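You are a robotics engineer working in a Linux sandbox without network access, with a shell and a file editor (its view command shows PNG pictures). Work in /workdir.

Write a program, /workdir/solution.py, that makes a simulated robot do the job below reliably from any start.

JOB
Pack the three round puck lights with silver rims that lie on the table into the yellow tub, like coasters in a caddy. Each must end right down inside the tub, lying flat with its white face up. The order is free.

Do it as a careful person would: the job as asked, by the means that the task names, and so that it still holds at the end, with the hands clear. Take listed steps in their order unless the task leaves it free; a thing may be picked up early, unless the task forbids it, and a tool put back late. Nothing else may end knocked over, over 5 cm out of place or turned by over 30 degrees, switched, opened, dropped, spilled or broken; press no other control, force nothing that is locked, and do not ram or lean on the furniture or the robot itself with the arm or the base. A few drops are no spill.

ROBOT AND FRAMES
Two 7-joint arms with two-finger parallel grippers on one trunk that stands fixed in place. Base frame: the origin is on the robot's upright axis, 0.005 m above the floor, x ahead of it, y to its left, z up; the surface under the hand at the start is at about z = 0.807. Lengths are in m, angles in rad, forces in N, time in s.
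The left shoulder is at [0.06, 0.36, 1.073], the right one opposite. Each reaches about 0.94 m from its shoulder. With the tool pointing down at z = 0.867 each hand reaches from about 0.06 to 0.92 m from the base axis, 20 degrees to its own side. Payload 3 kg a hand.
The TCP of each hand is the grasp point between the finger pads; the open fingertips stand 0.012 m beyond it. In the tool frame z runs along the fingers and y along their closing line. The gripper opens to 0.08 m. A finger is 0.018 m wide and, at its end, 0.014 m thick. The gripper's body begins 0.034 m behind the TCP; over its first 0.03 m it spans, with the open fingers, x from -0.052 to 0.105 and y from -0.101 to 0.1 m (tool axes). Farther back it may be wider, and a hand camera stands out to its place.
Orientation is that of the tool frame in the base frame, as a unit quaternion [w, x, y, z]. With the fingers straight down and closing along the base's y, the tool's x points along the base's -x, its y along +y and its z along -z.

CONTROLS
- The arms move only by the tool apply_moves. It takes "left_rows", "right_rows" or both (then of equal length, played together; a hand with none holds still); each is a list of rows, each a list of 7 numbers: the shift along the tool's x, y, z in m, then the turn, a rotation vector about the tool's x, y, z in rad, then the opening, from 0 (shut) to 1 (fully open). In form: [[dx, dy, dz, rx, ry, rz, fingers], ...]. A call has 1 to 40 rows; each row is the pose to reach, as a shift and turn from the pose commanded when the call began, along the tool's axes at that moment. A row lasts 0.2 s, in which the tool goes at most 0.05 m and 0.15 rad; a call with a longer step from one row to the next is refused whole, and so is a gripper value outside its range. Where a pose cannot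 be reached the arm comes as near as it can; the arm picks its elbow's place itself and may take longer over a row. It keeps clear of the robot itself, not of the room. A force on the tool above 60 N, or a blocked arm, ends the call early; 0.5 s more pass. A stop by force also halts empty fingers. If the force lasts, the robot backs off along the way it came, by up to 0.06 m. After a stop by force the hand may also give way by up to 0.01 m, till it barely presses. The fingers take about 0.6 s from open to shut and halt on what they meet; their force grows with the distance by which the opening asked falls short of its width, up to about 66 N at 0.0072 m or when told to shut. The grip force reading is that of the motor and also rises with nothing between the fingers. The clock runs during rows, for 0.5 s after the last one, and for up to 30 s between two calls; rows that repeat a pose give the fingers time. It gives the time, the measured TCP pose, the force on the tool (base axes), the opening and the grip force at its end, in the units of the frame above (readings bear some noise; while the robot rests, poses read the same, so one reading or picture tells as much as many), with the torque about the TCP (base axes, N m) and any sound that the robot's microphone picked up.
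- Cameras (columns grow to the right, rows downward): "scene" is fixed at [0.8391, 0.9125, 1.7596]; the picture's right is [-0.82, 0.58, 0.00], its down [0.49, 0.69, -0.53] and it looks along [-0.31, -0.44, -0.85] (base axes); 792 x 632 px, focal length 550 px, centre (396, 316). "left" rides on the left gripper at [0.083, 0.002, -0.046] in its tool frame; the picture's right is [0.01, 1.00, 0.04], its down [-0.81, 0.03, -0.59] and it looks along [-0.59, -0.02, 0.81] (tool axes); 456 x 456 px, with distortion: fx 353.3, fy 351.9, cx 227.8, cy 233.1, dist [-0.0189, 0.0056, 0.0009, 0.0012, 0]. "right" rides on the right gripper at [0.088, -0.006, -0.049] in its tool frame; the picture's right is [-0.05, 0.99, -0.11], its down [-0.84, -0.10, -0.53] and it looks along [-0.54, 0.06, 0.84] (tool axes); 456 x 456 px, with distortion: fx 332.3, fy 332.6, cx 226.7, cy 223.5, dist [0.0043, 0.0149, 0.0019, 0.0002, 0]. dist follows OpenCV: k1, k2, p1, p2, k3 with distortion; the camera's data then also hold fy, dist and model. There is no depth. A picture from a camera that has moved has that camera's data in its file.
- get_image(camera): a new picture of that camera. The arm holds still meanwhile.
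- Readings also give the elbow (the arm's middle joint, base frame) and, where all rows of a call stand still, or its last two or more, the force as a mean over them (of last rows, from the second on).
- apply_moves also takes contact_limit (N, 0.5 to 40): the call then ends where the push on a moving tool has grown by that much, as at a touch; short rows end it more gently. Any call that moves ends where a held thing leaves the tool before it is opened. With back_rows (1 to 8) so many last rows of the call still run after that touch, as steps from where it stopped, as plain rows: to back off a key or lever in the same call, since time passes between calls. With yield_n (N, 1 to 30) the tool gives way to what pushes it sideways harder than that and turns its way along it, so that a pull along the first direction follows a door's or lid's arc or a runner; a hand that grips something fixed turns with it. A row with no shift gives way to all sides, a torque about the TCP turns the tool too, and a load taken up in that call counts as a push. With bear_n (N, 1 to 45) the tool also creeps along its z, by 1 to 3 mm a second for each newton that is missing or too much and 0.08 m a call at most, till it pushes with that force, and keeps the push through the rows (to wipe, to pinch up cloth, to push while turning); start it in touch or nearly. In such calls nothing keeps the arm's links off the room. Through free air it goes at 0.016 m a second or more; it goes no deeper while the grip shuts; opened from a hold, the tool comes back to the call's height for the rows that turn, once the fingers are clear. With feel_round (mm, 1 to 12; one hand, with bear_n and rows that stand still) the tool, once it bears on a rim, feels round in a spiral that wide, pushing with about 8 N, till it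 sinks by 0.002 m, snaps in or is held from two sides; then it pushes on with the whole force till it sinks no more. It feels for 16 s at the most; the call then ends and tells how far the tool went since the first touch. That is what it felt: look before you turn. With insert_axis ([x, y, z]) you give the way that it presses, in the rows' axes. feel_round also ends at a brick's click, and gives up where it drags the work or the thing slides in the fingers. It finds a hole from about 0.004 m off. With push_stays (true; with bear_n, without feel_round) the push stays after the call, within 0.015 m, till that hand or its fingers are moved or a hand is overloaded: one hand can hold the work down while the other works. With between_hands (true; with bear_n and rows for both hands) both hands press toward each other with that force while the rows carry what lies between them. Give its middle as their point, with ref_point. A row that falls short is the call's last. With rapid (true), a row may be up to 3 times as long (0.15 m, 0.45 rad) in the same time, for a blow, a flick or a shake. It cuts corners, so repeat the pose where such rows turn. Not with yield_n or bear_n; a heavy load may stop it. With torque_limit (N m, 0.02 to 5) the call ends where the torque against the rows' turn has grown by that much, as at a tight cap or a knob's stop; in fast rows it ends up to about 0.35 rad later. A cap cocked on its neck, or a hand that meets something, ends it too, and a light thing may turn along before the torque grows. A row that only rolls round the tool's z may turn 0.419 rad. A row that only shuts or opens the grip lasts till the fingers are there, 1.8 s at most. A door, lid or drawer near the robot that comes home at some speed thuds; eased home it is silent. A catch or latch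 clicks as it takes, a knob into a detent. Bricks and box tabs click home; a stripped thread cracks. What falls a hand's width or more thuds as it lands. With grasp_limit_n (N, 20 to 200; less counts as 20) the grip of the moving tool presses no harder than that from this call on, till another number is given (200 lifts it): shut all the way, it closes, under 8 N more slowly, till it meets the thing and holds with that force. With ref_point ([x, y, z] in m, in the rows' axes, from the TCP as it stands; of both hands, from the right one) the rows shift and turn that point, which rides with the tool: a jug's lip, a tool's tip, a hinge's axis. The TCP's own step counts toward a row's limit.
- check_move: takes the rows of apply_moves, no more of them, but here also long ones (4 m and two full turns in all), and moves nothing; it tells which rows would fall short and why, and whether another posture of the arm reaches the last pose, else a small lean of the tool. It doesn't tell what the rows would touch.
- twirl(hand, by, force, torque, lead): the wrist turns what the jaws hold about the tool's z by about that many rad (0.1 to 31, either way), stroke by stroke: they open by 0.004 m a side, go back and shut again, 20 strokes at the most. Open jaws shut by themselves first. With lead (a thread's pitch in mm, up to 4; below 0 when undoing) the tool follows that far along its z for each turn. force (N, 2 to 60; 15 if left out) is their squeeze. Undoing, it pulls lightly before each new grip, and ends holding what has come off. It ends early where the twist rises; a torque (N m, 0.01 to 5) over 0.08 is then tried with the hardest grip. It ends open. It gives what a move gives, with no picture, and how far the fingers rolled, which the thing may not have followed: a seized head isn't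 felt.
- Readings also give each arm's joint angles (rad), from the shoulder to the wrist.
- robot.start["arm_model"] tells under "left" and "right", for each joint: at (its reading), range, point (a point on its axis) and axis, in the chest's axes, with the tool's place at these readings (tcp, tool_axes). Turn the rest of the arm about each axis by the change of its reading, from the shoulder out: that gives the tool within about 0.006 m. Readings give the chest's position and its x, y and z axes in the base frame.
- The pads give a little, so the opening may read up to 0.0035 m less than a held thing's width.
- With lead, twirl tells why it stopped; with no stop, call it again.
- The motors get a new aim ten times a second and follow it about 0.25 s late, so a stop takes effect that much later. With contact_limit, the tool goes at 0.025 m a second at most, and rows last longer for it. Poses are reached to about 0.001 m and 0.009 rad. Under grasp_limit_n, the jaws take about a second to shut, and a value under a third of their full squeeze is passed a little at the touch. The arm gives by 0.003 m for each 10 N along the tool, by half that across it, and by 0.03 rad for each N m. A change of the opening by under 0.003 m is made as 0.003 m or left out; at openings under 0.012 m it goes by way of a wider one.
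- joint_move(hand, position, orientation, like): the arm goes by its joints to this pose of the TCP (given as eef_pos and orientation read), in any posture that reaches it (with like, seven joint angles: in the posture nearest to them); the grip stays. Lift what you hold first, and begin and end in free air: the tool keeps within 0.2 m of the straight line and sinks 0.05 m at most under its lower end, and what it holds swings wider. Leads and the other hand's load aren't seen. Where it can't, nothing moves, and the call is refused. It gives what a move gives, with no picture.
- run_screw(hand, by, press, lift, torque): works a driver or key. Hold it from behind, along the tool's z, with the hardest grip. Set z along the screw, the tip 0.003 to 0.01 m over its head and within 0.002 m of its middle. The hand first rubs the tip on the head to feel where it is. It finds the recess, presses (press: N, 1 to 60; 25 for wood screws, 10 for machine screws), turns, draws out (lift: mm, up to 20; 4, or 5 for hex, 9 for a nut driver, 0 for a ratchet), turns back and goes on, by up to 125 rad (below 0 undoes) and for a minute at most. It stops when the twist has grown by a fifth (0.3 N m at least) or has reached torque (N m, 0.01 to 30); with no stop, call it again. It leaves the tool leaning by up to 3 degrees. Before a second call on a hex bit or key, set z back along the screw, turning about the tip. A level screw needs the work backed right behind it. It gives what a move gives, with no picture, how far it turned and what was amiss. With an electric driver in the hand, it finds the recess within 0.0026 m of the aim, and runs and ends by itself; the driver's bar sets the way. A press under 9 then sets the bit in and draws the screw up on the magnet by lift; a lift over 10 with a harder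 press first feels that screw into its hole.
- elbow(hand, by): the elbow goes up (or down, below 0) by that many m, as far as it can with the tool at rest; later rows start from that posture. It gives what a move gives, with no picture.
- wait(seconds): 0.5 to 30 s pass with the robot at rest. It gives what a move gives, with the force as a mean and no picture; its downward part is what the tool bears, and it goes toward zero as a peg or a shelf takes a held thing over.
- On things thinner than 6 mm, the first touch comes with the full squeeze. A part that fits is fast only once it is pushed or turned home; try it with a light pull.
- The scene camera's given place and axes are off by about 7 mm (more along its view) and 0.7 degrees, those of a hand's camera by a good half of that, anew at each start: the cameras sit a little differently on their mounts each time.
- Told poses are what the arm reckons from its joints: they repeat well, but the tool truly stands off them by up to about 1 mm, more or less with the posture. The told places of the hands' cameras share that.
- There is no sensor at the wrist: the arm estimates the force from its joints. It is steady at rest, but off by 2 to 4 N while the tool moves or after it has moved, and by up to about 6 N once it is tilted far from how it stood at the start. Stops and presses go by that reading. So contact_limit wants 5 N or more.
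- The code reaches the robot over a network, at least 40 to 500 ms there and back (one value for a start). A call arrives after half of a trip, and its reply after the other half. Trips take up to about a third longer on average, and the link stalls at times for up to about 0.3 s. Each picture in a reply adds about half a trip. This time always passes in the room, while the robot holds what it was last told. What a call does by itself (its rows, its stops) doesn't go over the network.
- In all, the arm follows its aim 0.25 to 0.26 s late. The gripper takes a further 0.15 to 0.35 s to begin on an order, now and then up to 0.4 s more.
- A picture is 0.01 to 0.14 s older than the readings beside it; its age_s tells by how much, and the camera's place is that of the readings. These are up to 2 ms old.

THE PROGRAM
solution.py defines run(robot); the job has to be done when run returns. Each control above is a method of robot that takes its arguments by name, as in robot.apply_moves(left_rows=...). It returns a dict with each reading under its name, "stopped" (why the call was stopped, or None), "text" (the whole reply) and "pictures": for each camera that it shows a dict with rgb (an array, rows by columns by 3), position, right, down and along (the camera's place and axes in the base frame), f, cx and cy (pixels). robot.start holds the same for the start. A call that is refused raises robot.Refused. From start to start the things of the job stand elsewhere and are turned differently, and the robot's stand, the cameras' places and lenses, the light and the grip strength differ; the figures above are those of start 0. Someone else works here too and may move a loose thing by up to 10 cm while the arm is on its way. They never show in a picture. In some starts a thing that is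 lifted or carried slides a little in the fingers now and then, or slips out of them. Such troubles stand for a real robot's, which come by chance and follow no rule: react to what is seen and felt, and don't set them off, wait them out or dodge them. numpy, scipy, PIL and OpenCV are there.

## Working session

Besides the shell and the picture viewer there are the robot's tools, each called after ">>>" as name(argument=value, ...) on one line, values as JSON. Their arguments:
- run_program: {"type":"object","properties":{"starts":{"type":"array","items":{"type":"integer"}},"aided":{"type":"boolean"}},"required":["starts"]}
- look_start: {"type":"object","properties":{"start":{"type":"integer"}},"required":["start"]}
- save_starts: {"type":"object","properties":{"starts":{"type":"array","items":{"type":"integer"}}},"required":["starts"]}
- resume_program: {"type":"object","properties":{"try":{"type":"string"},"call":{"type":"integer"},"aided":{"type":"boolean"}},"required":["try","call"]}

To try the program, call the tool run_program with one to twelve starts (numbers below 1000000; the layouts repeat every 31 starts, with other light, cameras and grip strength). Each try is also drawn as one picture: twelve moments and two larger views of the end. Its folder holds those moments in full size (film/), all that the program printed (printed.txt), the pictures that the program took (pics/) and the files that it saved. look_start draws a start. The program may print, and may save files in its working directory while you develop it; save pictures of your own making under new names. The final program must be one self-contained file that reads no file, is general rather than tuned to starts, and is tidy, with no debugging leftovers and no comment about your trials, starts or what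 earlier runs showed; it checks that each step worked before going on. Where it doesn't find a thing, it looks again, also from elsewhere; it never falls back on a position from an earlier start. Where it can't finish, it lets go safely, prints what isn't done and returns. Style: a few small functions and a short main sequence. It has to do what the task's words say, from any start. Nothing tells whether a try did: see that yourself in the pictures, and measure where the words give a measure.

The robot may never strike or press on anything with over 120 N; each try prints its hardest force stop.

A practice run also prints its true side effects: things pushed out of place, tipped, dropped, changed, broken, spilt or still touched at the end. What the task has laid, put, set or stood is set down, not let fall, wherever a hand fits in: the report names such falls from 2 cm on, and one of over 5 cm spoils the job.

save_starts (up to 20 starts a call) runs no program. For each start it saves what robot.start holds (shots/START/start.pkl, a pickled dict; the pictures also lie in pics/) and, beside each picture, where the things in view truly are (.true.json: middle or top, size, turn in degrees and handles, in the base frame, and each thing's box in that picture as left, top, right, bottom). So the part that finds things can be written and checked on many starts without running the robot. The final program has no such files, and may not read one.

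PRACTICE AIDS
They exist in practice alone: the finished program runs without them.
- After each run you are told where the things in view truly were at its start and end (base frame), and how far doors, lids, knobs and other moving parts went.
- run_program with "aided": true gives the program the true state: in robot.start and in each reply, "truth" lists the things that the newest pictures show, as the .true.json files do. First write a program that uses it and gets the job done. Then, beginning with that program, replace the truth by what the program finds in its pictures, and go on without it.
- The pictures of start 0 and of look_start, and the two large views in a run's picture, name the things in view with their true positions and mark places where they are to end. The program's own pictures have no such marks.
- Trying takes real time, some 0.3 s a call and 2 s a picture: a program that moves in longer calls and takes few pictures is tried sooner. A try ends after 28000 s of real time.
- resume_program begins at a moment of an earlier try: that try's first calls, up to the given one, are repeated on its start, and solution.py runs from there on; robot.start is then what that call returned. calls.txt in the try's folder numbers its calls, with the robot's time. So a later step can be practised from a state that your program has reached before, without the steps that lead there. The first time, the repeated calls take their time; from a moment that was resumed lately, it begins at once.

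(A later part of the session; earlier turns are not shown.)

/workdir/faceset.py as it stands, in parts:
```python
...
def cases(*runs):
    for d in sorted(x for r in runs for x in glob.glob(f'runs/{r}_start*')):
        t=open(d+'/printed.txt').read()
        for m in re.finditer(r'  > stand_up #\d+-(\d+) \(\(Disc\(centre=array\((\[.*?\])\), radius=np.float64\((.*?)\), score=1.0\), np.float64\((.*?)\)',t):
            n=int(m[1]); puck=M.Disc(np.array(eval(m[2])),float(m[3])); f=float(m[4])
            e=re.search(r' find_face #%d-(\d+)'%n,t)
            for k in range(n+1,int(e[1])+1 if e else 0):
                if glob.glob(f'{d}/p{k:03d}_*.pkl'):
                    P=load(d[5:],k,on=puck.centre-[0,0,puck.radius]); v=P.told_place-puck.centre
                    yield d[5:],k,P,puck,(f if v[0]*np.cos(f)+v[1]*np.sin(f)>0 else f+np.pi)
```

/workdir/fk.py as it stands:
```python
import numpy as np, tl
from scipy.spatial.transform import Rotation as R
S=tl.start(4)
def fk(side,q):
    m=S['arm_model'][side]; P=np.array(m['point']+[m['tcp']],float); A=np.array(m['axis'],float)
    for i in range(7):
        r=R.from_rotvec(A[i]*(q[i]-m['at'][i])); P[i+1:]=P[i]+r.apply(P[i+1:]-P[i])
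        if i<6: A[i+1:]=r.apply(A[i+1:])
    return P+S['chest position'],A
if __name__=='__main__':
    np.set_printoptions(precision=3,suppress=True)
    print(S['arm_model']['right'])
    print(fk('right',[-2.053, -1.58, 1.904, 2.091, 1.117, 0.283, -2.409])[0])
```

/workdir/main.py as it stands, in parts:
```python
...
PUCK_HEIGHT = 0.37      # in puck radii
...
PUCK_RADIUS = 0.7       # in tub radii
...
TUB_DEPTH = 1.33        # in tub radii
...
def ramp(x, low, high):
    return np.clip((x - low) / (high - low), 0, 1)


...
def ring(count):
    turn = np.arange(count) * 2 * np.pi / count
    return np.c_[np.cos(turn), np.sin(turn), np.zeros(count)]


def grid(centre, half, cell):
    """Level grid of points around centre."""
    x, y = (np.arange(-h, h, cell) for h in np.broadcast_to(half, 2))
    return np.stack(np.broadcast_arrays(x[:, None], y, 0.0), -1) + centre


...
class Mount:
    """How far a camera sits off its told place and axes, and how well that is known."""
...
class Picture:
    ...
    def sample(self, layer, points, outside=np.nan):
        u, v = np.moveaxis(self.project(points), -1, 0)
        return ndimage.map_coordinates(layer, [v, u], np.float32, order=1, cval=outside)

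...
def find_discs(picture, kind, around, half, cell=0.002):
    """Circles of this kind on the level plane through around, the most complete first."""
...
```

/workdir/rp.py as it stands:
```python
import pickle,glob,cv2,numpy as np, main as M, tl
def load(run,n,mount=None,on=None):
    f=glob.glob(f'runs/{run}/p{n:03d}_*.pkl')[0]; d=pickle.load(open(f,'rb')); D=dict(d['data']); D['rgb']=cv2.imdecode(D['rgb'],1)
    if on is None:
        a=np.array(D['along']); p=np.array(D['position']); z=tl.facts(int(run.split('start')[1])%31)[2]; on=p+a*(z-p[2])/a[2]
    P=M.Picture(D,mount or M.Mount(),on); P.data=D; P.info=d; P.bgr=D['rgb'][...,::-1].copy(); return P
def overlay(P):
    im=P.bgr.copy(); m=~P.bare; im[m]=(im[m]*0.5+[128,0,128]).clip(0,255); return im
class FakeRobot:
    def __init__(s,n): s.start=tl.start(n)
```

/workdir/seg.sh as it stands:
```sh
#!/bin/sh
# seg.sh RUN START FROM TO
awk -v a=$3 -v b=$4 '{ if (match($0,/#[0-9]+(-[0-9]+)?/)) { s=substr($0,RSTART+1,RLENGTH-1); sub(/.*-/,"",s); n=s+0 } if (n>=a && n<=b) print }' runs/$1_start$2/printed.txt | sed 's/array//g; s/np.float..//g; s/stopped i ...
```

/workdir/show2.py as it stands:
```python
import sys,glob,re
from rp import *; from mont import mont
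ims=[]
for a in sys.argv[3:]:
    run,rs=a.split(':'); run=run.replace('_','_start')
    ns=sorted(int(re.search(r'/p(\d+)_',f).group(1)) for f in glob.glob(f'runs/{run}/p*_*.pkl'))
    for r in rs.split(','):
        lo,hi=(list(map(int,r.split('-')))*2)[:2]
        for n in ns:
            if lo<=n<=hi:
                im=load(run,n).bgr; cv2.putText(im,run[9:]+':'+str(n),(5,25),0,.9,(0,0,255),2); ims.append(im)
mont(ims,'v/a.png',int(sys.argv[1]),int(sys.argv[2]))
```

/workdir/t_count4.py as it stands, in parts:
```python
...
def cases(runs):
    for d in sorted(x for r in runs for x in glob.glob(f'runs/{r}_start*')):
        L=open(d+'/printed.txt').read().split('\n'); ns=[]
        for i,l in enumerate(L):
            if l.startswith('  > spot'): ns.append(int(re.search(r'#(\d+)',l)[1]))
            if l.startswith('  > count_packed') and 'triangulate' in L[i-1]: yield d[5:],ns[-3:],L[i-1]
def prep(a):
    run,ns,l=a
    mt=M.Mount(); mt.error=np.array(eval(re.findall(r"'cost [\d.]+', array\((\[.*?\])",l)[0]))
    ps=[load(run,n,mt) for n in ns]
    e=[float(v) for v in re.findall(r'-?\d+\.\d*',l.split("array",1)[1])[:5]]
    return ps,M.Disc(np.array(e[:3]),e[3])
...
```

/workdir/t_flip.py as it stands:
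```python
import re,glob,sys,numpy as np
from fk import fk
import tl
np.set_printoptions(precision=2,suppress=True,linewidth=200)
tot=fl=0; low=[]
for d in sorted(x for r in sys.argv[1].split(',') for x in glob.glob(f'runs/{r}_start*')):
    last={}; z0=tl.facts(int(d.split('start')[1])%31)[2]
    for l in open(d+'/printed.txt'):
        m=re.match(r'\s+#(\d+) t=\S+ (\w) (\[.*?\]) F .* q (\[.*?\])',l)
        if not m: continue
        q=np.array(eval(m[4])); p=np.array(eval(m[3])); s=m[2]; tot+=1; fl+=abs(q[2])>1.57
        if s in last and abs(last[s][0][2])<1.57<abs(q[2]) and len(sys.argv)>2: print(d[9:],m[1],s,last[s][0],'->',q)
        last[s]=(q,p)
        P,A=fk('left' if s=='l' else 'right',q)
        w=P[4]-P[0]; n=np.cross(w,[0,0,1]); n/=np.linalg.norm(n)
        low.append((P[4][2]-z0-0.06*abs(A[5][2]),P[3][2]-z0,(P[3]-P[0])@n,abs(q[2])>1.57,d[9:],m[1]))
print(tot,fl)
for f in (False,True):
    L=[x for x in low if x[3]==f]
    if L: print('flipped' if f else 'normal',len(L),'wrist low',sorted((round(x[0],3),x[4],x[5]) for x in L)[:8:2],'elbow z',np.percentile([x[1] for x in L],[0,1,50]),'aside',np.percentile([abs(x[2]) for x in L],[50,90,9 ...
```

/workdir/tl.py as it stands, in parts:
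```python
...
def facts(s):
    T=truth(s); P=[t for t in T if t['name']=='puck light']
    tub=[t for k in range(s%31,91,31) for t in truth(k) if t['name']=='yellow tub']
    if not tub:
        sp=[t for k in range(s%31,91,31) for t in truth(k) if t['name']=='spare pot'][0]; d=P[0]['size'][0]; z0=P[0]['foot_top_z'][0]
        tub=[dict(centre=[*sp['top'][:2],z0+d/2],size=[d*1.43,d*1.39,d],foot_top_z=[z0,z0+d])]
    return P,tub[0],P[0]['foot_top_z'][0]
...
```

>>> run_program(starts=[10,13,14,15,17,18,21,22], aided=true)

```text
start 10: the program ran to its end; ended at 667 s after 384 calls; force stops 0; side effects: none; picture: runs/030_start10/film.png
truly, at the start (base frame, m): puck light middle [0.466, 0.302, 0.955], turned -30.0 degrees; spare pot top [0.717, 0.48, 0.952], turned -64.0 degrees; puck light middle [0.548, 0.72, 0.955], turned 130.0 degrees; puck light middle [0.421, 0.864, 0.955], turned 117.0 degrees; foam packing block middle [0.61, -0.102, 0.969]; bar pull middle [0.566, 0.303, 0.966], turned -112.0 degrees; cabinet knob middle [0.634, 0.547, 0.962], turned -109.0 degrees; cabinet knob middle [0.621, 0.649, 0.962], turned -141.0 degrees; bar pull middle [0.691, 0.351, 0.953], turned -70.0 degrees; yellow tub middle [0.717, 0.48, 0.984], turned -64.0 degrees; label printer power button middle [0.804, -0.126, 1.037], slid to -0.0 (shut 0.0, open 0.002); puck lights drawer middle [0.912, 0.151, 1.233], slid to -0.0 (shut 0.0, open 0.154); switches drawer middle [0.912, 0.151, 1.148], slid to 0.0 (shut 0.0, open 0.154); blue parts cabinet ninth drawer middle [0.885, 0.153, 1.064], slid to 0.0271 (shut 0.0, open 0.154)
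truly, at the end (base frame, m): puck light middle [0.709, 0.487, 0.985], turned 6.0 degrees; spare pot top [0.716, 0.483, 0.952], turned -64.0 degrees; puck light middle [0.709, 0.486, 0.972], turned 77.0 degrees; puck light middle [0.715, 0.487, 0.959], turned 119.0 degrees
truly, parts that move: label printer power button slides from 0 (shut) to 2 (open) mm: -0 at the start, -0 to -0 on the way, -0 at the end; puck lights drawer slides from 0 (shut) to 154 (open) mm: -0 at the start, -0 to -0 on the way, -0 at the end; switches drawer slides from 0 (shut) to 154 (open) mm: 0 at the start, 0 to 0 on the way, 0 at the end; blue parts cabinet ninth drawer slides from 0 (shut) to 154 (open) mm: 27.1 at the start, 27.1 to 27.1 on the way, 27.1 at the end; long pulls drawer slides from 0 (shut) to 154 (open) mm: 27.8 at the start, 27.8 to 27.8 on the way, 27.8 at the end; short pulls drawer slides from 0 (shut) to 154 (open) mm: 0 at the start, 0 to 0 on the way, 0 at the end; hinge plates drawer slides from 0 (shut) to 154 (open) mm: 26.4 at the start, 26.4 to 26.4 on the way, 26.4 at the end; corner blocks drawer slides from 0 (shut) to 154 (open) mm: 0 at the start, 0 to 0 on the way, 0 at the end

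start 13: the program ran to its end; ended at 673 s after 424 calls; force stops 0; side effects: none; picture: runs/030_start13/film.png
truly, at the start (base frame, m): puck light middle [0.373, -0.198, 0.855], turned -152.0 degrees; spare pot top [0.474, -0.092, 0.853], turned -163.0 degrees; puck light middle [0.598, 0.007, 0.855], turned 97.0 degrees; puck light middle [0.794, 0.055, 0.855], turned 89.0 degrees; bar pull middle [0.508, -0.292, 0.854], turned -114.0 degrees; bar pull middle [0.611, -0.341, 0.854], turned 179.0 degrees; spare light switch middle [0.751, -0.429, 1.025], turned -136.0 degrees; yellow tub middle [0.474, -0.092, 0.881], turned -163.0 degrees; cabinet knob middle [0.684, -0.191, 0.862], turned -180.0 degrees; foam packing block middle [0.438, -0.471, 0.869]; switches drawer middle [0.775, -0.456, 1.03], slid to 0.0262 (shut 0.0, open 0.139); puck lights drawer middle [0.793, -0.475, 1.107], slid to 0.0 (shut 0.0, open 0.139); blue parts cabinet ninth drawer middle [0.775, -0.455, 0.954], slid to 0.0267 (shut 0.0, open 0.139); cabinet knob middle [0.735, -0.143, 0.862], turned -167.0 degrees; cabinet knob middle [0.812, -0.12, 0.862], turned -98.0 degrees; blue parts cabinet twelfth drawer middle [0.793, -0.475, 0.877], slid to 0.0 (shut 0.0, open 0.139)
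truly, at the end (base frame, m): puck light middle [0.476, -0.089, 0.882], turned -123.0 degrees; spare pot top [0.476, -0.091, 0.853], turned -163.0 degrees; puck light middle [0.481, -0.094, 0.87], turned 48.0 degrees; puck light middle [0.471, -0.093, 0.859], turned 75.0 degrees; foam packing block middle [0.438, -0.471, 0.869]; label printer power button middle [0.557, -0.601, 0.93], slid to -0.0 (shut 0.0, open 0.002)
truly, parts that move: switches drawer slides from 0 (shut) to 139 (open) mm: 26.2 at the start, 26.2 to 26.2 on the way, 26.2 at the end; puck lights drawer slides from 0 (shut) to 139 (open) mm: 0 at the start, 0 to 0 on the way, 0 at the end; blue parts cabinet ninth drawer slides from 0 (shut) to 139 (open) mm: 26.7 at the start, 26.7 to 26.7 on the way, 26.7 at the end; blue parts cabinet twelfth drawer slides from 0 (shut) to 139 (open) mm: 0 at the start, 0 to 0 on the way, 0 at the end; label printer power button slides from 0 (shut) to 2 (open) mm: -0 at the start, -0 to -0 on the way, -0 at the end; twelfth concealed hinge arm turns from 0 (shut) to 95 (open) degrees: -0 at the start, -0 to -0 on the way, -0 at the end; eighth concealed hinge arm turns from 0 (shut) to 95 (open) degrees: -0 at the start, -0 to -0 on the way, -0 at the end; short pulls drawer slides from 0 (shut) to 139 (open) mm: 26.4 at the start, 26.4 to 26.4 on the way, 26.4 at the end

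start 14: the program ran to its end; ended at 725 s after 469 calls; force stops 0; side effects: none; picture: runs/030_start14/film.png
truly, at the start (base frame, m): puck light middle [0.553, 0.215, 0.936], turned 134.0 degrees; spare pot top [0.273, 0.546, 0.933], turned 104.0 degrees; puck light middle [0.386, 0.671, 0.936], turned 43.0 degrees; puck light middle [0.548, 0.824, 0.936], turned -31.0 degrees; foam packing block middle [0.572, 0.038, 0.95]; bar pull middle [0.455, 0.349, 0.947], turned -69.0 degrees; yellow tub middle [0.273, 0.546, 0.965], turned 104.0 degrees; cabinet knob middle [0.466, 0.619, 0.944], turned -68.0 degrees; bar pull middle [0.581, 0.384, 0.935], turned -111.0 degrees; label printer power button middle [0.764, 0.045, 1.017], slid to -0.0 (shut 0.0, open 0.002); cabinet knob middle [0.537, 0.692, 0.944], turned -46.0 degrees; long pulls drawer middle [0.811, 0.54, 1.21], slid to 0.0 (shut 0.0, open 0.151); corner blocks drawer middle [0.811, 0.54, 1.126], slid to 0.0 (shut 0.0, open 0.151); cabinet knob middle [0.506, 0.748, 0.944], turned -80.0 degrees; puck lights drawer middle [0.825, 0.331, 1.21], slid to -0.0 (shut 0.0, open 0.151); cabinet knob middle [0.431, 0.768, 0.944], turned -83.0 degrees
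truly, at the end (base frame, m): puck light middle [0.276, 0.553, 0.953], turned -140.0 degrees; spare pot top [0.272, 0.548, 0.933], turned 103.0 degrees; puck light middle [0.278, 0.546, 0.966], turned 58.0 degrees; puck light middle [0.267, 0.552, 0.94], turned -24.0 degrees; yellow tub middle [0.272, 0.548, 0.965], turned 103.0 degrees; cabinet knob middle [0.466, 0.619, 0.944], turned -68.0 degrees; cabinet knob middle [0.431, 0.768, 0.944], turned -83.0 degrees; bar pull middle [0.455, 0.349, 0.947], turned -69.0 degrees; cabinet knob middle [0.506, 0.748, 0.944], turned -80.0 degrees; cabinet knob middle [0.537, 0.692, 0.944], turned -46.0 degrees; cabinet knob middle [0.449, 0.829, 0.944], turned -56.0 degrees
truly, parts that move: label printer power button slides from 0 (shut) to 2 (open) mm: -0 at the start, -0 to -0 on the way, -0 at the end; long pulls drawer slides from 0 (shut) to 151 (open) mm: 0 at the start, 0 to 0 on the way, 0 at the end; corner blocks drawer slides from 0 (shut) to 151 (open) mm: 0 at the start, 0 to 0 on the way, 0 at the end; puck lights drawer slides from 0 (shut) to 151 (open) mm: -0 at the start, -0 to -0 on the way, -0 at the end; switches drawer slides from 0 (shut) to 151 (open) mm: -0 at the start, -0 to -0 on the way, -0 at the end; boring bits drawer slides from 0 (shut) to 151 (open) mm: 28 at the start, 28 to 28 on the way, 28 at the end; hinge plates drawer slides from 0 (shut) to 151 (open) mm: -0 at the start, -0 to -0 on the way, -0 at the end; short pulls drawer slides from 0 (shut) to 151 (open) mm: 0 at the start, 0 to 0 on the way, 0 at the end

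start 15: the program ran to its end; ended at 839 s after 567 calls; force stops 0; side effects: none; picture: runs/030_start15/film.png
truly, at the start (base frame, m): puck light middle [0.214, -0.684, 0.922], turned -121.0 degrees; spare pot top [0.387, -0.684, 0.92], turned 167.0 degrees; puck light middle [0.287, -0.206, 0.922], turned 46.0 degrees; puck light middle [0.606, -0.093, 0.922], turned 126.0 degrees; long pulls drawer middle [0.755, -0.525, 1.191], slid to 0.0 (shut 0.0, open 0.149); magnetic catch middle [0.787, 0.001, 1.179], turned -97.0 degrees; magnetic catch middle [0.776, -0.113, 1.179], turned -93.0 degrees; bar pull middle [0.504, -0.637, 0.933], turned -120.0 degrees; yellow tub middle [0.387, -0.684, 0.951], turned 167.0 degrees; corner block middle [0.755, -0.569, 1.099], turned -93.0 degrees; cabinet knob middle [0.506, -0.385, 0.929], turned -146.0 degrees; corner blocks drawer middle [0.755, -0.525, 1.109], slid to 0.0 (shut 0.0, open 0.149); wire nut middle [0.787, 0.089, 1.185], turned -96.0 degrees; cabinet knob middle [0.562, -0.415, 0.929], turned -63.0 degrees; magnetic catch middle [0.813, -0.001, 1.179], turned -93.0 degrees; magnetic catch middle [0.802, -0.116, 1.179], turned -94.0 degrees
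truly, at the end (base frame, m): puck light middle [0.382, -0.68, 0.939], turned -143.0 degrees; spare pot top [0.385, -0.685, 0.92], turned 165.0 degrees; puck light middle [0.381, -0.691, 0.953], turned 55.0 degrees; yellow tub middle [0.385, -0.685, 0.951], turned 165.0 degrees; concealed hinge middle [0.373, 0.446, 0.923], turned -98.0 degrees; thirteenth concealed hinge arm middle [0.365, 0.393, 0.925], turned to -0.0 degrees (shut 0.0, open 95.0); concealed hinge middle [0.45, 0.44, 0.923], turned -95.0 degrees; concealed hinge middle [0.362, 0.327, 0.923], turned -99.0 degrees; bar pull middle [0.504, -0.637, 0.933], turned -120.0 degrees; ninth concealed hinge arm middle [0.446, 0.386, 0.925], turned to -0.0 degrees (shut 0.0, open 95.0)
truly, parts that move: long pulls drawer slides from 0 (shut) to 149 (open) mm: 0 at the start, 0 to 0 on the way, 0 at the end; corner blocks drawer slides from 0 (shut) to 149 (open) mm: 0 at the start, 0 to 0 on the way, 0 at the end; puck lights drawer slides from 0 (shut) to 149 (open) mm: 0 at the start, 0 to 0 on the way, 0 at the end; driver bits drawer slides from 0 (shut) to 149 (open) mm: 0 at the start, 0 to 0 on the way, 0 at the end; thirteenth concealed hinge arm turns from 0 (shut) to 95 (open) degrees: -0 at the start, -0 to -0 on the way, -0 at the end; ninth concealed hinge arm turns from 0 (shut) to 95 (open) degrees: -0 at the start, -0 to -0 on the way, -0 at the end; switches drawer slides from 0 (shut) to 149 (open) mm: 0 at the start, 0 to 0 on the way, 0 at the end; blue parts cabinet ninth drawer slides from 0 (shut) to 149 (open) mm: 0 at the start, 0 to 0 on the way, 0 at the end

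start 17: the program ran to its end; ended at 1339 s after 1083 calls; force stops 0; side effects: none; picture: runs/030_start17/film.png
truly, at the start (base frame, m): puck light middle [0.744, -0.083, 0.924], turned 178.0 degrees; spare pot top [0.583, 0.135, 0.922], turned 90.0 degrees; puck light middle [0.781, 0.162, 0.924], turned -133.0 degrees; puck light middle [0.916, 0.365, 0.924], turned 71.0 degrees; yellow tub middle [0.583, 0.135, 0.953], turned 90.0 degrees; bar pull middle [0.718, -0.192, 0.936], turned -177.0 degrees; bar pull middle [0.677, -0.304, 0.923], turned -165.0 degrees
truly, at the end (base frame, m): puck light middle [0.583, 0.148, 0.941], turned -94.0 degrees; spare pot top [0.588, 0.143, 0.922], turned 91.0 degrees; puck light middle [0.591, 0.15, 0.954], turned 52.0 degrees; foam packing block middle [0.421, -0.422, 0.939]
truly, parts that move: corner blocks drawer slides from 0 (shut) to 149 (open) mm: 25.1 at the start, 25.1 to 25.1 on the way, 25.1 at the end; sixteenth concealed hinge arm turns from 0 (shut) to 95 (open) degrees: -0 at the start, -0 to -0 on the way, -0 at the end; twelfth concealed hinge arm turns from 0 (shut) to 95 (open) degrees: -0 at the start, -0 to -0 on the way, -0 at the end; eighth concealed hinge arm turns from 0 (shut) to 95 (open) degrees: -0 at the start, -0 to -0 on the way, -0 at the end; fifteenth concealed hinge arm turns from 0 (shut) to 95 (open) degrees: -0 at the start, -0 to -0 on the way, -0 at the end; eleventh concealed hinge arm turns from 0 (shut) to 95 (open) degrees: -0 at the start, -0 to -0 on the way, -0 at the end; seventh concealed hinge arm turns from 0 (shut) to 95 (open) degrees: -0 at the start, -0 to -0 on the way, -0 at the end; covers drawer slides from 0 (shut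) to 149 (open) mm: 27.7 at the start, 27.7 to 27.7 on the way, 27.7 at the end

start 18: the program ran to its end; ended at 500 s after 286 calls; force stops 1, the hardest at 60 N; side effects: none; picture: runs/030_start18/film.png
truly, at the start (base frame, m): puck light middle [0.465, -0.855, 0.912], turned -99.0 degrees; spare pot top [0.372, -0.505, 0.909], turned -105.0 degrees; puck light middle [0.308, -0.182, 0.912], turned 107.0 degrees; puck light middle [0.448, -0.11, 0.912], turned 160.0 degrees; twelfth concealed hinge arm middle [0.444, -0.024, 0.915], turned to -0.0 degrees (shut 0.0, open 95.0); concealed hinge middle [0.444, 0.031, 0.913], turned -90.0 degrees; eighth concealed hinge arm middle [0.554, -0.018, 0.915], turned to -0.0 degrees (shut 0.0, open 95.0); concealed hinge middle [0.547, 0.036, 0.913], turned -83.0 degrees; seventh concealed hinge arm middle [0.515, 0.098, 0.915], turned to -0.0 degrees (shut 0.0, open 95.0); eleventh concealed hinge arm middle [0.446, 0.096, 0.915], turned to -0.0 degrees (shut 0.0, open 95.0); yellow tub middle [0.372, -0.505, 0.939], turned -105.0 degrees; fifteenth concealed hinge arm middle [0.369, 0.094, 0.915], turned to -0.0 degrees (shut 0.0, open 95.0); concealed hinge middle [0.333, -0.022, 0.913], turned -117.0 degrees; concealed hinge middle [0.519, 0.152, 0.913], turned -94.0 degrees; concealed hinge middle [0.441, 0.15, 0.913], turned -84.0 degrees; sixteenth concealed hinge arm middle [0.308, -0.071, 0.915], turned to -0.0 degrees (shut 0.0, open 95.0)
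truly, at the end (base frame, m): puck light middle [0.374, -0.498, 0.915], turned -40.0 degrees; spare pot top [0.373, -0.502, 0.909], turned -105.0 degrees; puck light middle [0.375, -0.5, 0.94], turned 23.0 degrees; puck light middle [0.37, -0.509, 0.928], turned 137.0 degrees; yellow tub middle [0.373, -0.502, 0.939], turned -105.0 degrees; concealed hinge middle [0.357, 0.387, 0.913], turned -92.0 degrees; bar pull middle [0.495, -0.602, 0.924], turned -105.0 degrees; thirteenth concealed hinge arm middle [0.355, 0.332, 0.915], turned to -0.0 degrees (shut 0.0, open 95.0); concealed hinge middle [0.435, 0.389, 0.913], turned -88.0 degrees; ninth concealed hinge arm middle [0.436, 0.334, 0.915], turned to -0.0 degrees (shut 0.0, open 95.0)
truly, parts that move: twelfth concealed hinge arm turns from 0 (shut) to 95 (open) degrees: -0 at the start, -0 to -0 on the way, -0 at the end; eighth concealed hinge arm turns from 0 (shut) to 95 (open) degrees: -0 at the start, -0 to -0 on the way, -0 at the end; seventh concealed hinge arm turns from 0 (shut) to 95 (open) degrees: -0 at the start, -0 to -0 on the way, -0 at the end; eleventh concealed hinge arm turns from 0 (shut) to 95 (open) degrees: -0 at the start, -0 to -0 on the way, -0 at the end; fifteenth concealed hinge arm turns from 0 (shut) to 95 (open) degrees: -0 at the start, -0 to -0 on the way, -0 at the end; sixteenth concealed hinge arm turns from 0 (shut) to 95 (open) degrees: -0 at the start, -0 to -0 on the way, -0 at the end; thirteenth concealed hinge arm turns from 0 (shut) to 95 (open) degrees: -0 at the start, -0 to -0 on the way, -0 at the end; ninth concealed hinge arm turns from 0 (shut) to 95 (open) degrees: -0 at the start, -0 to -0 on the way, -0 at the end

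start 21: the program ran to its end; ended at 579 s after 382 calls; force stops 0; side effects: none; picture: runs/030_start21/film.png
truly, at the start (base frame, m): puck light middle [0.408, -0.174, 0.828], turned 111.0 degrees; puck light middle [0.685, 0.031, 0.828], turned 84.0 degrees; puck light middle [0.857, 0.142, 0.828], turned -50.0 degrees; bar pull middle [0.568, -0.244, 0.839], turned -144.0 degrees; bar pull middle [0.604, -0.332, 0.827], turned -137.0 degrees; foam packing block middle [0.436, -0.458, 0.841]; yellow tub middle [0.725, -0.206, 0.854], turned -7.0 degrees; cabinet knob middle [0.734, -0.116, 0.834], turned 178.0 degrees; switches drawer middle [0.764, -0.475, 0.998], slid to 0.0254 (shut 0.0, open 0.135); cabinet knob middle [0.775, -0.069, 0.834], turned 172.0 degrees; cabinet knob middle [0.856, -0.011, 0.834], turned -164.0 degrees; cabinet knob middle [0.827, -0.074, 0.834], turned -125.0 degrees; cabinet knob middle [0.909, -0.007, 0.834], turned -139.0 degrees; blue parts cabinet ninth drawer middle [0.78, -0.495, 0.924], slid to 0.0 (shut 0.0, open 0.135)
truly, at the end (base frame, m): puck light middle [0.722, -0.187, 0.855], turned 122.0 degrees; puck light middle [0.722, -0.198, 0.843], turned -1.0 degrees; puck light middle [0.723, -0.19, 0.832], turned -9.0 degrees; foam packing block middle [0.436, -0.458, 0.841]; label printer power button middle [0.539, -0.596, 0.901], slid to -0.0 (shut 0.0, open 0.002); label printer middle [0.616, -0.639, 0.884], turned -142.0 degrees
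truly, parts that move: switches drawer slides from 0 (shut) to 135 (open) mm: 25.4 at the start, 25.4 to 25.4 on the way, 25.4 at the end; blue parts cabinet ninth drawer slides from 0 (shut) to 135 (open) mm: 0 at the start, 0 to 0 on the way, 0 at the end; blue parts cabinet twelfth drawer slides from 0 (shut) to 135 (open) mm: 26.1 at the start, 26.1 to 26.1 on the way, 26.1 at the end; long pulls drawer slides from 0 (shut) to 135 (open) mm: 26.3 at the start, 26.3 to 26.3 on the way, 26.3 at the end; corner blocks drawer slides from 0 (shut) to 135 (open) mm: -0 at the start, -0 to -0 on the way, -0 at the end; driver bits drawer slides from 0 (shut) to 135 (open) mm: 27 at the start, 27 to 27 on the way, 27 at the end; black sticks drawer slides from 0 (shut) to 135 (open) mm: -0 at the start, -0 to -0 on the way, -0 at the end; short pulls drawer slides from 0 (shut) to 135 (open) mm: 0 at the start, 0 to 0 on the way, 0 at the end

start 22: the program ran to its end; ended at 721 s after 486 calls; force stops 0; side effects: none; picture: runs/030_start22/film.png
truly, at the start (base frame, m): puck light middle [0.337, -0.304, 0.825], turned -55.0 degrees; spare pot top [0.596, -0.089, 0.823], turned 173.0 degrees; puck light middle [0.673, 0.085, 0.825], turned -140.0 degrees; puck light middle [0.813, 0.36, 0.825], turned 46.0 degrees; puck lights drawer middle [0.782, -0.37, 1.067], slid to 0.0 (shut 0.0, open 0.134); spare light switch middle [0.756, -0.346, 0.988], turned -132.0 degrees; bar pull middle [0.545, -0.264, 0.836], turned -136.0 degrees; bar pull middle [0.487, -0.26, 0.824], turned -132.0 degrees; switches drawer middle [0.782, -0.37, 0.993], slid to 0.0 (shut 0.0, open 0.134); spare light switch middle [0.785, -0.372, 0.988], turned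 -132.0 degrees; foam packing block middle [0.44, -0.392, 0.838]; label printer power button middle [0.564, -0.509, 0.897], slid to -0.0 (shut 0.0, open 0.002); yellow tub middle [0.596, -0.089, 0.85], turned 173.0 degrees; cabinet knob middle [0.694, 0.008, 0.831], turned -78.0 degrees; cabinet knob middle [0.754, 0.086, 0.831], turned -166.0 degrees; blue parts cabinet ninth drawer middle [0.782, -0.37, 0.92], slid to 0.0 (shut 0.0, open 0.134)
truly, at the end (base frame, m): puck light middle [0.602, -0.079, 0.84], turned -22.0 degrees; spare pot top [0.599, -0.085, 0.823], turned 174.0 degrees; puck light middle [0.604, -0.082, 0.851], turned 163.0 degrees; puck light middle [0.596, -0.089, 0.828], turned 7.0 degrees; foam packing block middle [0.44, -0.392, 0.838]; label printer power button middle [0.564, -0.509, 0.897], slid to -0.0 (shut 0.0, open 0.002)
truly, parts that move: puck lights drawer slides from 0 (shut) to 134 (open) mm: 0 at the start, 0 to 0 on the way, 0 at the end; switches drawer slides from 0 (shut) to 134 (open) mm: 0 at the start, 0 to 0 on the way, 0 at the end; label printer power button slides from 0 (shut) to 2 (open) mm: -0 at the start, -0 to -0 on the way, -0 at the end; blue parts cabinet ninth drawer slides from 0 (shut) to 134 (open) mm: 0 at the start, 0 to 0 on the way, 0 at the end; long pulls drawer slides from 0 (shut) to 134 (open) mm: 0 at the start, 0 to 0 on the way, 0 at the end; blue parts cabinet twelfth drawer slides from 0 (shut) to 134 (open) mm: 26.5 at the start, 26.5 to 26.5 on the way, 26.5 at the end; corner blocks drawer slides from 0 (shut) to 134 (open) mm: 0 at the start, 0 to 0 on the way, 0 at the end; black sticks drawer slides from 0 (shut) to 134 (open) mm: 25.2 at the start, 25.2 to 25.2 on the way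, 25.2 at the end
```

```bash
cd /workdir && python3 story.py 030; python3 t_flip.py 030 | sed 's/np.float64//g'; grep -l "leant" runs/030*/printed.txt
```

```text
== 030_start10 
 #30 n=0.0 ll st=inf free(66,0.5) pick(0.42,0.86,y34,l0) passed ll st=0.2 pick(0.65,0.17,y-128,l26) face(1.00 rolled 4 err[0,-1]) LAID tub[-1,3] 
 #150 n=0.0 ll st=1.7 pick(0.55,0.72,y156,l26) face(1.00 rolled 4 err[0,0]) LAID tub[-1,3] 
 #223 n=2.1 ll st=inf free(168,0.4) pick(0.47,0.30,y-8,l0) passed ll st=0.1 pick(0.48,0.48,y-84,l26) !stand_up#296 SLIP 
 #309 n=2.0 ll st=1.6 pick(0.48,0.48,y-83,l26) face(1.00 rolled 5 err[1,0]) LAID tub[-1,3] 
 #383 n=3.0 cpu 19
== 030_start13 
 #34 n=0.0 ll st=inf free(22,1.1) pick(0.79,0.06,y-22,l10) passed ll st=0.7 pick(0.74,0.10,y-130,l26) face(1.00 rolled 3 err[0,0]) LAID tub[1,0] 
 #149 n=1.0 ll st=inf free(34,0.4) pick(0.37,-0.20,y-80,l0) !pass_on#194 SLIP 
 #212 n=1.0 ll st=1.8 pick(0.60,0.01,y76,l26) face(1.00 rolled 7 err[0,-1]) LAID tub[2,1] 
 #292 n=2.0 ll st=inf free(7,3.8) pick(0.37,-0.20,y-80,l0) passed ll st=1.1 pick(0.62,-0.04,y54,l26) face(1.00 rolled 0 err[1,0]) LAID tub[2,1] 
 #422 n=3.1 cpu 18
== 030_start14 
 #33 n=0.0 ll st=7.9 free(39,2.0) pick(0.55,0.82,y43,l0) passed ll st=1.8 pick(0.52,0.88,y128,l26) face(1.00 rolled 5 err[-1,1]) LAID tub[-1,1] 
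 #145 n=1.1 ll st=inf free(64,0.3) pick(0.39,0.67,y13,l0) passed ll st=0.6 pick(0.34,0.74,y153,l26) face(1.00 rolled 1 err[0,-1]) !lay_in#246 <no tub is seen near [0.27 0.55 1.  ]> !find_face#271 <no puck stands on edge> 
 #280 n=1.2 ll st=inf free(103,0.6) pick(0.55,0.21,y-16,l0) passed ll st=0.3 pick(0.44,0.22,y-140,l26) face(1.00 rolled 1 err[1,0]) LAID tub[-1,2] 
 #394 n=2.1 ll st=2.4 pick(0.34,0.74,y163,l26) face(1.00 rolled 5 err[0,0]) LAID tub[-1,2] 
 #468 n=3.1 cpu 23
== 030_start15 
 #30 n=0.0 rr st=inf free(15,0.4) !pick#60 <no puck is seen near [ 0.21 -0.68  0.93]> 
 #70 n=0.0 free(45,4.0) pick(0.29,-0.21,y-68,l0) passed rr st=0.4 pick(0.38,-0.24,y100,l26) face(1.00 rolled 2 err[-1,1]) LAID tub[-3,-1] 
 #180 n=1.0 rr st=inf free(15,0.3) pick(0.28,-0.74,y-10,l0) passed rr st=0.1 pick(0.32,-0.86,y-162,l26) face(1.00 rolled 2 err[0,0]) LAID tub[-2,0] 
 #290 n=2.0 rr st=inf free(88,0.6) !pick#352 <no puck is seen near [ 0.6  -0.09  0.93]> 
 #363 n=2.0 rr st=inf free(83,0.6) !pick#418 <no puck is seen near [ 0.6  -0.09  0.93]> 
 #429 n=2.0 rr st=inf free(89,0.6) pick(0.60,-0.09,y16,l24) passed rr st=0.1 pick(0.50,-0.18,y122,l26) face(1.00 rolled 3 err[-1,1]) LAID tub[-2,-1] 
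 #566 n=3.0 cpu 24
== 030_start17 
 #31 n=0.0 ll st=inf free(29,0.8) !pick#63 <no puck is seen near [0.92 0.37 0.93]> 
 #73 n=0.0 ll st=inf free(33,1.0) pick(0.90,0.27,y-5,l24) passed ll st=inf free(27,1.8) pick(0.76,0.30,y-5,l0) !pass_on#150 SLIP 
 #161 n=0.0 ll st=3.9 free(168,0.3) pick(0.78,0.16,y-15,l0) passed ll st=0.1 pick(0.54,-0.04,y-139,l26) face(1.00 rolled 3 err[-1,-1]) LAID tub[5,8] 
 #295 n=1.0 rr st=inf free(32,2.2) pick(0.74,-0.08,y-7,l0) passed rr st=2.3 pick(0.66,-0.02,y-100,l26) face(1.00 rolled 1 err[2,2]) LAID tub[4,9] 
 #414 n=2.1 ll st=3.7 free(50,1.7) pick(0.76,0.30,y-4,l0) passed ll st=1.5 !pick#487 <no puck is seen near [0.76 0.18 0.93]> 
 #499 n=2.0 ll st=1.8 !pick#533 <no puck is seen near [0.76 0.18 0.93]> 
 #550 n=2.0 ll st=4.5 free(60,0.3) pick(0.76,0.18,y-14,l0) passed ll st=1.1 !pick#623 <no puck is seen near [0.74 0.24 0.93]> 
 #640 n=2.0 ll st=2.6 !pick#674 <no puck is seen near [0.74 0.24 0.93]> 
 #691 n=2.0 ll st=4.1 free(55,1.8) pick(0.74,0.24,y-10,l0) !pass_on#735 SLIP 
 #745 n=2.0 ll st=7.7 free(50,1.8) pick(0.75,0.24,y0,l0) passed ll st=1.6 !pick#818 <no puck is seen near [0.8  0.38 0.93]> 
 #828 n=2.0 ll st=2.7 !pick#862 <no puck is seen near [0.8  0.38 0.93]> 
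 #872 n=2.0 ll st=4.5 free(63,2.2) pick(0.80,0.38,y1,l0) passed ll st=0.1 !pick#948 <no puck is seen near [0.72 0.02 0.93]> 
 #958 n=2.0 ll st=1.6 !pick#992 <no puck is seen near [0.72 0.02 0.93]> 
 #1003 n=2.0 ll st=3.1 pick(0.72,0.02,y-127,l26) face(1.00 rolled 1 err[0,-1]) LAID tub[5,8] 
 #1081 n=2.9 cpu 46
== 030_start18 
 #31 n=0.0 rr st=0.1 pick(0.46,-0.85,y-150,l26) face(1.00 rolled 13 err[-1,0]) LAID tub[1,3] 
 #103 n=1.1 rr st=2.7 pick(0.45,-0.11,y-106,l26) face(1.00 rolled 6 err[-1,-1]) LAID tub[1,2] 
 #178 n=2.0 free(48,6.2) pick(0.31,-0.18,y-35,l0) passed rr st=0.9 pick(0.38,-0.24,y110,l26) face(1.00 rolled 2 err[0,0]) LAID tub[1,3] 
 #285 n=3.1 cpu 12
== 030_start21 
 #32 n=0.0 rr st=2.1 !pick#62 <no puck is seen near [0.69 0.03 0.83]> 
 #81 n=0.0 free(68,12.2) pick(0.86,0.14,y-25,l18) passed rr st=inf free(47,1.3) pick(0.62,-0.12,y3,l0) passed rr st=1.9 pick(0.54,-0.04,y-106,l26) face(1.00 rolled 2 err[0,1]) LAID tub[0,14] 
 #234 n=1.0 rr st=0.9 pick(0.71,-0.04,y136,l26) face(1.00 rolled 9 err[1,-1]) LAID tub[-1,12] 
 #307 n=2.0 rr st=1.8 pick(0.41,-0.17,y-61,l26) face(1.00 rolled 10 err[0,0]) LAID tub[-1,12] 
 #380 n=3.0 cpu 15
== 030_start22 
 #33 n=0.0 ll st=inf free(36,1.9) pick(0.67,0.08,y-33,l0) !pass_on#72 SLIP 
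 #85 n=0.0 ll st=1.7 pick(0.81,0.36,y-109,l26) face(1.00 rolled 9 err[2,0]) LAID tub[2,3] 
 #171 n=1.0 ll st=inf free(24,3.6) pick(0.34,-0.30,y-77,l10) passed ll st=1.6 pick(0.78,0.18,y95,l26) face(1.00 rolled 2 err[-1,-1]) LAID tub[3,4] 
 #300 n=2.0 ll st=inf free(32,1.1) pick(0.67,0.08,y-34,l0) !pass_on#349 SLIP 
 #361 n=2.0 ll st=inf free(35,1.1) pick(0.67,0.08,y-34,l0) passed ll st=1.4 pick(0.72,0.14,y111,l26) face(1.00 rolled 9 err[0,-1]) LAID tub[3,4] 
 #483 n=3.0 cpu 21
2136 30
normal 2106 wrist low [((0.117), 'start17', '1043'), ((0.118), 'start22', '122'), ((0.126), 'start14', '106'), ((0.126), 'start22', '254')] elbow z [0.2  0.29 0.45] aside [0.02 0.09 0.23 0.32]
flipped 30 wrist low [((0.182), 'start21', '340'), ((0.184), 'start14', '216'), ((0.185), 'start21', '342'), ((0.186), 'start14', '218')] elbow z [0.27 0.27 0.42] aside [0.15 0.27 0.3  0.31]
```

```bash
cd /workdir && grep -n "stops so far" runs/030_start18/printed.txt | head -1 | cut -c1-400; N=$(grep "stops so far" runs/030_start18/printed.txt | head -1 | sed 's/ *#\([0-9]*\).*/\1/'); W=200 ./seg.sh 030 18 $((N-4)) $((N+3)) 's/ hardest.*//' | sed 's/ | P.*//; s/force on the tool changed.*/touch/'; python3 show2.py 5 320 030_15:352 030_17:487,623,818,948 030_10:144-150 030_14:236-243
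```

```text
74:      #89 t=148.0 r [0.3744, -0.4992, 0.9631] F [-1.1, 1.9, 2.2] op 0.0126 q [-0.531, -0.414, 0.309, 2.801, -0.45, 0.878, 0.497] stopped in row 4 (right hand): the force on the tool passed its limit at 60 N (the readings are from after the stops so far: 1, the hardest at 60 N
 #85 t=138.7 r [0.373, -0.5006, 1.0632] F [1.5, 1.4, 1.5] op 0.0126 q [-0.483, -0.6, 0.267, 2.676, -0.347, 1.157, 0.323] 
 > spot #86-86 ('tub', ([ 0.3708, -0.5033, 0.976 ]), 0.0468, 0.74)
 #87 t=143.2 r [0.3744, -0.5006, 0.9875] F [-0.5, 1.2, 1.5] op 0.0126 q [-0.513, -0.471, 0.29, 2.779, -0.408, 0.944, 0.44] 
 #88 t=146.5 r [0.3742, -0.5006, 0.9646] F [-1.2, 1.8, 1.7] op 0.0126 q [-0.532, -0.412, 0.307, 2.796, -0.449, 0.885, 0.492] 
 #89 t=148.0 r [0.3744, -0.4992, 0.9631] F [-1.1, 1.9, 2.2] op 0.0126 q [-0.531, -0.414, 0.309, 2.801, -0.45, 0.878, 0.497] row 4 force on the tool passed its limit at 60 N (the readings are from afte
 #90 t=149.3 r [0.3726, -0.5043, 0.9647] F [-1.0, 3.3, 2.0] op 0.0126 q [-0.536, -0.419, 0.298, 2.803, -0.456, 0.876, 0.487] stops so far: 1, the
 #91 t=151.0 r [0.3726, -0.5043, 0.9646] F [-0.9, 3.1, 2.2] op 0.0185 q [-0.536, -0.419, 0.3, 2.803, -0.456, 0.876, 0.487] stops so far: 1, the
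 #92 t=153.7 r [0.3805, -0.4877, 0.9998] F [-0.5, 1.9, 2.1] op 0.0185 q [-0.483, -0.483, 0.307, 2.751, -0.384, 0.995, 0.45] stops so far: 1, the
```

View /workdir/v/a.png

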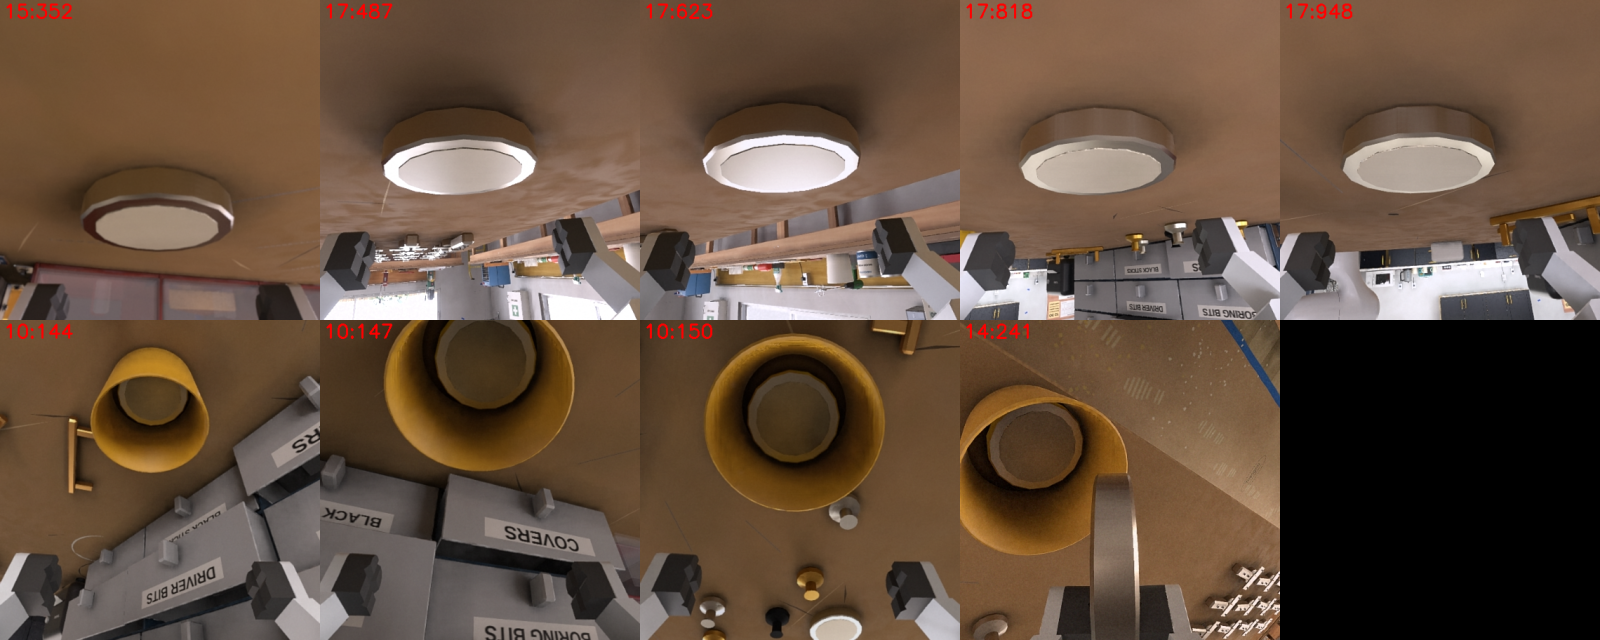

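```bash
cd /workdir && sed -n 86,92p runs/030_start18/calls.txt | cut -c1-420; python3 - <<'E'
import re,glob,collections
C=collections.defaultdict(list)
for f in glob.glob('runs/0[23]*/printed.txt'):
    if int(f[5:8])<24: continue
    L=[l for l in open(f).read().split('\n')]
    for i,l in enumerate(L):
        if l.startswith('  > lay_in'):
            j=max(k for k in range(i-8,i) if 'stopped in row' in L[k]); s=max(k for k in range(j) if 'spot' in L[k])
            z=lambda l:eval(re.search(r'\] F|(\[.*?\])',l)[1])[2]; F=eval(re.search(r'F (\[.*?\])',L[j])[1])
            C[(j-s,int(re.search(r'row (\d+)',L[j])[1]))].append((round((z(L[j])-z(L[j-1]))*1000,1),'60' if 'limit at' in L[j] else ''))
for k in sorted(C): print(k,' '.join('%s%s'%(a,'!' if b else '') for a,b in C[k]))
E
```

```text
86 139.0 s get_image
87 143.2 s apply_moves
88 146.5 s apply_moves
89 148.0 s apply_moves
90 149.3 s apply_moves
91 151.0 s apply_moves
92 153.7 s apply_moves
(2, 9) -10.9 -11.9
(2, 11) -17.0 -14.4
(2, 12) -19.8 -21.3 -19.6 -20.7
(2, 13) -19.2 -21.3 -23.0
(2, 14) -23.2 -22.8 -22.8 -23.1 -23.0 -21.8 -23.9 -22.8 -23.0
(2, 15) -23.9 -22.5 -23.5 -22.8 -23.1 -22.5 -22.9 -23.8 -23.1 -23.6 -23.2 -23.6 -23.2 -23.8
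(2, 16) -23.2 -22.4 -22.6
(3, 2) -1.5 -0.8
(3, 3) -0.1 -0.1 -0.5 -0.1 -1.0 -0.2 -0.3 -0.7 -0.6 -0.7 -0.2 -0.8 -0.8 -1.0 -0.6 -1.1 -0.5 -1.1 -0.1 -0.9 -0.7 -0.5 -1.9
(3, 4) -1.5! -1.8 -1.0 -1.8 -0.4 -0.8 -0.1 -1.5 -1.0 -1.4 -0.4 -0.8 -1.2
```

```bash
cd /workdir && cat > t_count5.py <<'E'
from t_count4 import *
def job2(a):
    pictures,tub=prep(a)
    radius = PUCK_RADIUS * tub.radius
    counts = np.arange(0.3, 3.8, 0.1); fits = []
    for count in counts:
        depth = TUB_DEPTH * tub.radius - count * PUCK_HEIGHT * radius
        middles = grid(tub.centre - [0, 0, depth], 0.013, 0.0008).reshape(-1, 1, 3)
        steps = [p.sample(p.light, middles + (radius - 0.002) * ring(32), 0) - p.sample(p.light, middles + radius * ring(32), 0) for p in pictures]
        shares = ramp(np.array(steps), 0.03, 0.2).mean(2)
        fits.append((shares.mean(0).max(),np.sort(shares,0)[1:].mean(0).max()))
    fits=np.array(fits)
    T=[t for p in pictures for t in p.info['truth'] or [] if t['name']=='puck light' and np.linalg.norm(t['centre'][:2]-tub.centre[:2])<.02]
    z0=tl.facts(int(a[0].split('start')[1]))[2]
    n=max([0]+[round((t['centre'][2]-z0-0.004)/(PUCK_HEIGHT*radius)+.5) for t in T])
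    return a[0],a[1][-1],n,*fits.max(0),*(counts[f>f.max()-.03].mean() for f in fits.T)
if __name__=='__main__':
    from multiprocessing import Pool
    C=list(cases(sys.argv[1:])); import collections; k=collections.Counter(); C=[c for c in C if not k.update([c[0]]) and k[c[0]]<8]
    R=Pool(2).map(job2,C); A=np.array([r[2:] for r in R])
    for n in range(4):
        B=A[A[:,0]==n]; print(n,len(B),*[(name,np.percentile(B[:,i],[0,3,50,97,100]).round(2).tolist()) for i,name in enumerate(['','mean','best2','c','c2']) if i])
E
python3 t_count5.py 024 026 027 029 030; python3 - <<'E'
import re,glob,numpy as np
S=[]
for f in glob.glob('runs/0[23]*/printed.txt'):
    if int(f[5:8])<24: continue
    L=open(f).read().split('\n')
    for i,l in enumerate(L):
        if l.startswith('  > lay_in'):
            s=[k for k in L[:i] if 'spot' in k][-1]; S.append(float(re.search(r'([\d.]+)\) \|',s)[1]))
print(sorted(S)[:12],np.median(S))
from rp import *
for run,k,c in (('030_start14',241,[0.272,0.547,1.0]),):
    print(M.find_discs(load(run,k),M.TUB,np.array(c),0.068))
for run,k in (('030_start15',352),('027_start0',146),('030_start17',487),('030_start17',948)):
    L=open(f'runs/{run}/printed.txt').read().split('\n'); tri=[l for l in L if l.startswith('  > triangulate') and int(re.search(r'#(\d+)',l)[1])<k][-1]
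    c=np.array(eval(re.search(r'array\((\[.*?\])',tri)[1])); mt=M.Mount(); mt.error=np.array(eval(re.findall(r"'cost [\d.]+', array\((\[.*?\])",tri)[0]))
    print(run,k,c,[((d.centre-c).round(4),round(d.radius,3),round(d.score,2)) for d in M.find_discs(load(run,k,mt,c-[0,0,.012]),M.PUCK,c,0.075)])
E
```

```text
0 67 ('mean', [0.39, 0.4, 0.57, 1.0, 1.0]) ('best2', [0.53, 0.57, 0.73, 1.0, 1.0]) ('c', [0.7, 0.95, 1.25, 1.6, 2.05]) ('c2', [0.8, 1.1, 1.4, 1.85, 2.05])
1 46 ('mean', [0.81, 0.96, 1.0, 1.0, 1.0]) ('best2', [0.91, 1.0, 1.0, 1.0, 1.0]) ('c', [0.95, 0.95, 1.05, 1.15, 1.15]) ('c2', [0.95, 0.95, 1.05, 1.18, 1.2])
2 40 ('mean', [0.92, 0.92, 1.0, 1.0, 1.0]) ('best2', [1.0, 1.0, 1.0, 1.0, 1.0]) ('c', [1.95, 1.95, 2.0, 2.1, 2.1]) ('c2', [1.95, 1.95, 2.05, 2.15, 2.15])
3 17 ('mean', [0.91, 0.95, 1.0, 1.0, 1.0]) ('best2', [1.0, 1.0, 1.0, 1.0, 1.0]) ('c', [2.95, 2.97, 3.05, 3.13, 3.15]) ('c2', [2.9, 2.92, 3.05, 3.13, 3.15])
[0.41, 0.43, 0.45, 0.45, 0.46, 0.47, 0.48, 0.49, 0.49, 0.5, 0.5, 0.5] 0.64
[Disc(centre=array([0.272, 0.549, 1.   ]), radius=np.float64(0.05400000000000002), score=np.float32(0.43779582))]
030_start15 352 [ 0.603  -0.0926  0.9276] [(array([0.007, 0.001, 0.   ]), np.float64(0.03), np.float32(0.88))]
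027_start0 146 [0.6122 0.9198 0.8164] [(array([ 0.009, -0.003,  0.   ]), np.float64(0.031), np.float32(0.87))]
030_start17 487 [0.7603 0.1802 0.9272] [(array([0.005, 0.009, 0.   ]), np.float64(0.037), np.float32(0.96))]
030_start17 948 [0.7204 0.0206 0.926 ] [(array([-0.005, -0.007,  0.   ]), np.float64(0.037), np.float32(0.97))]
```

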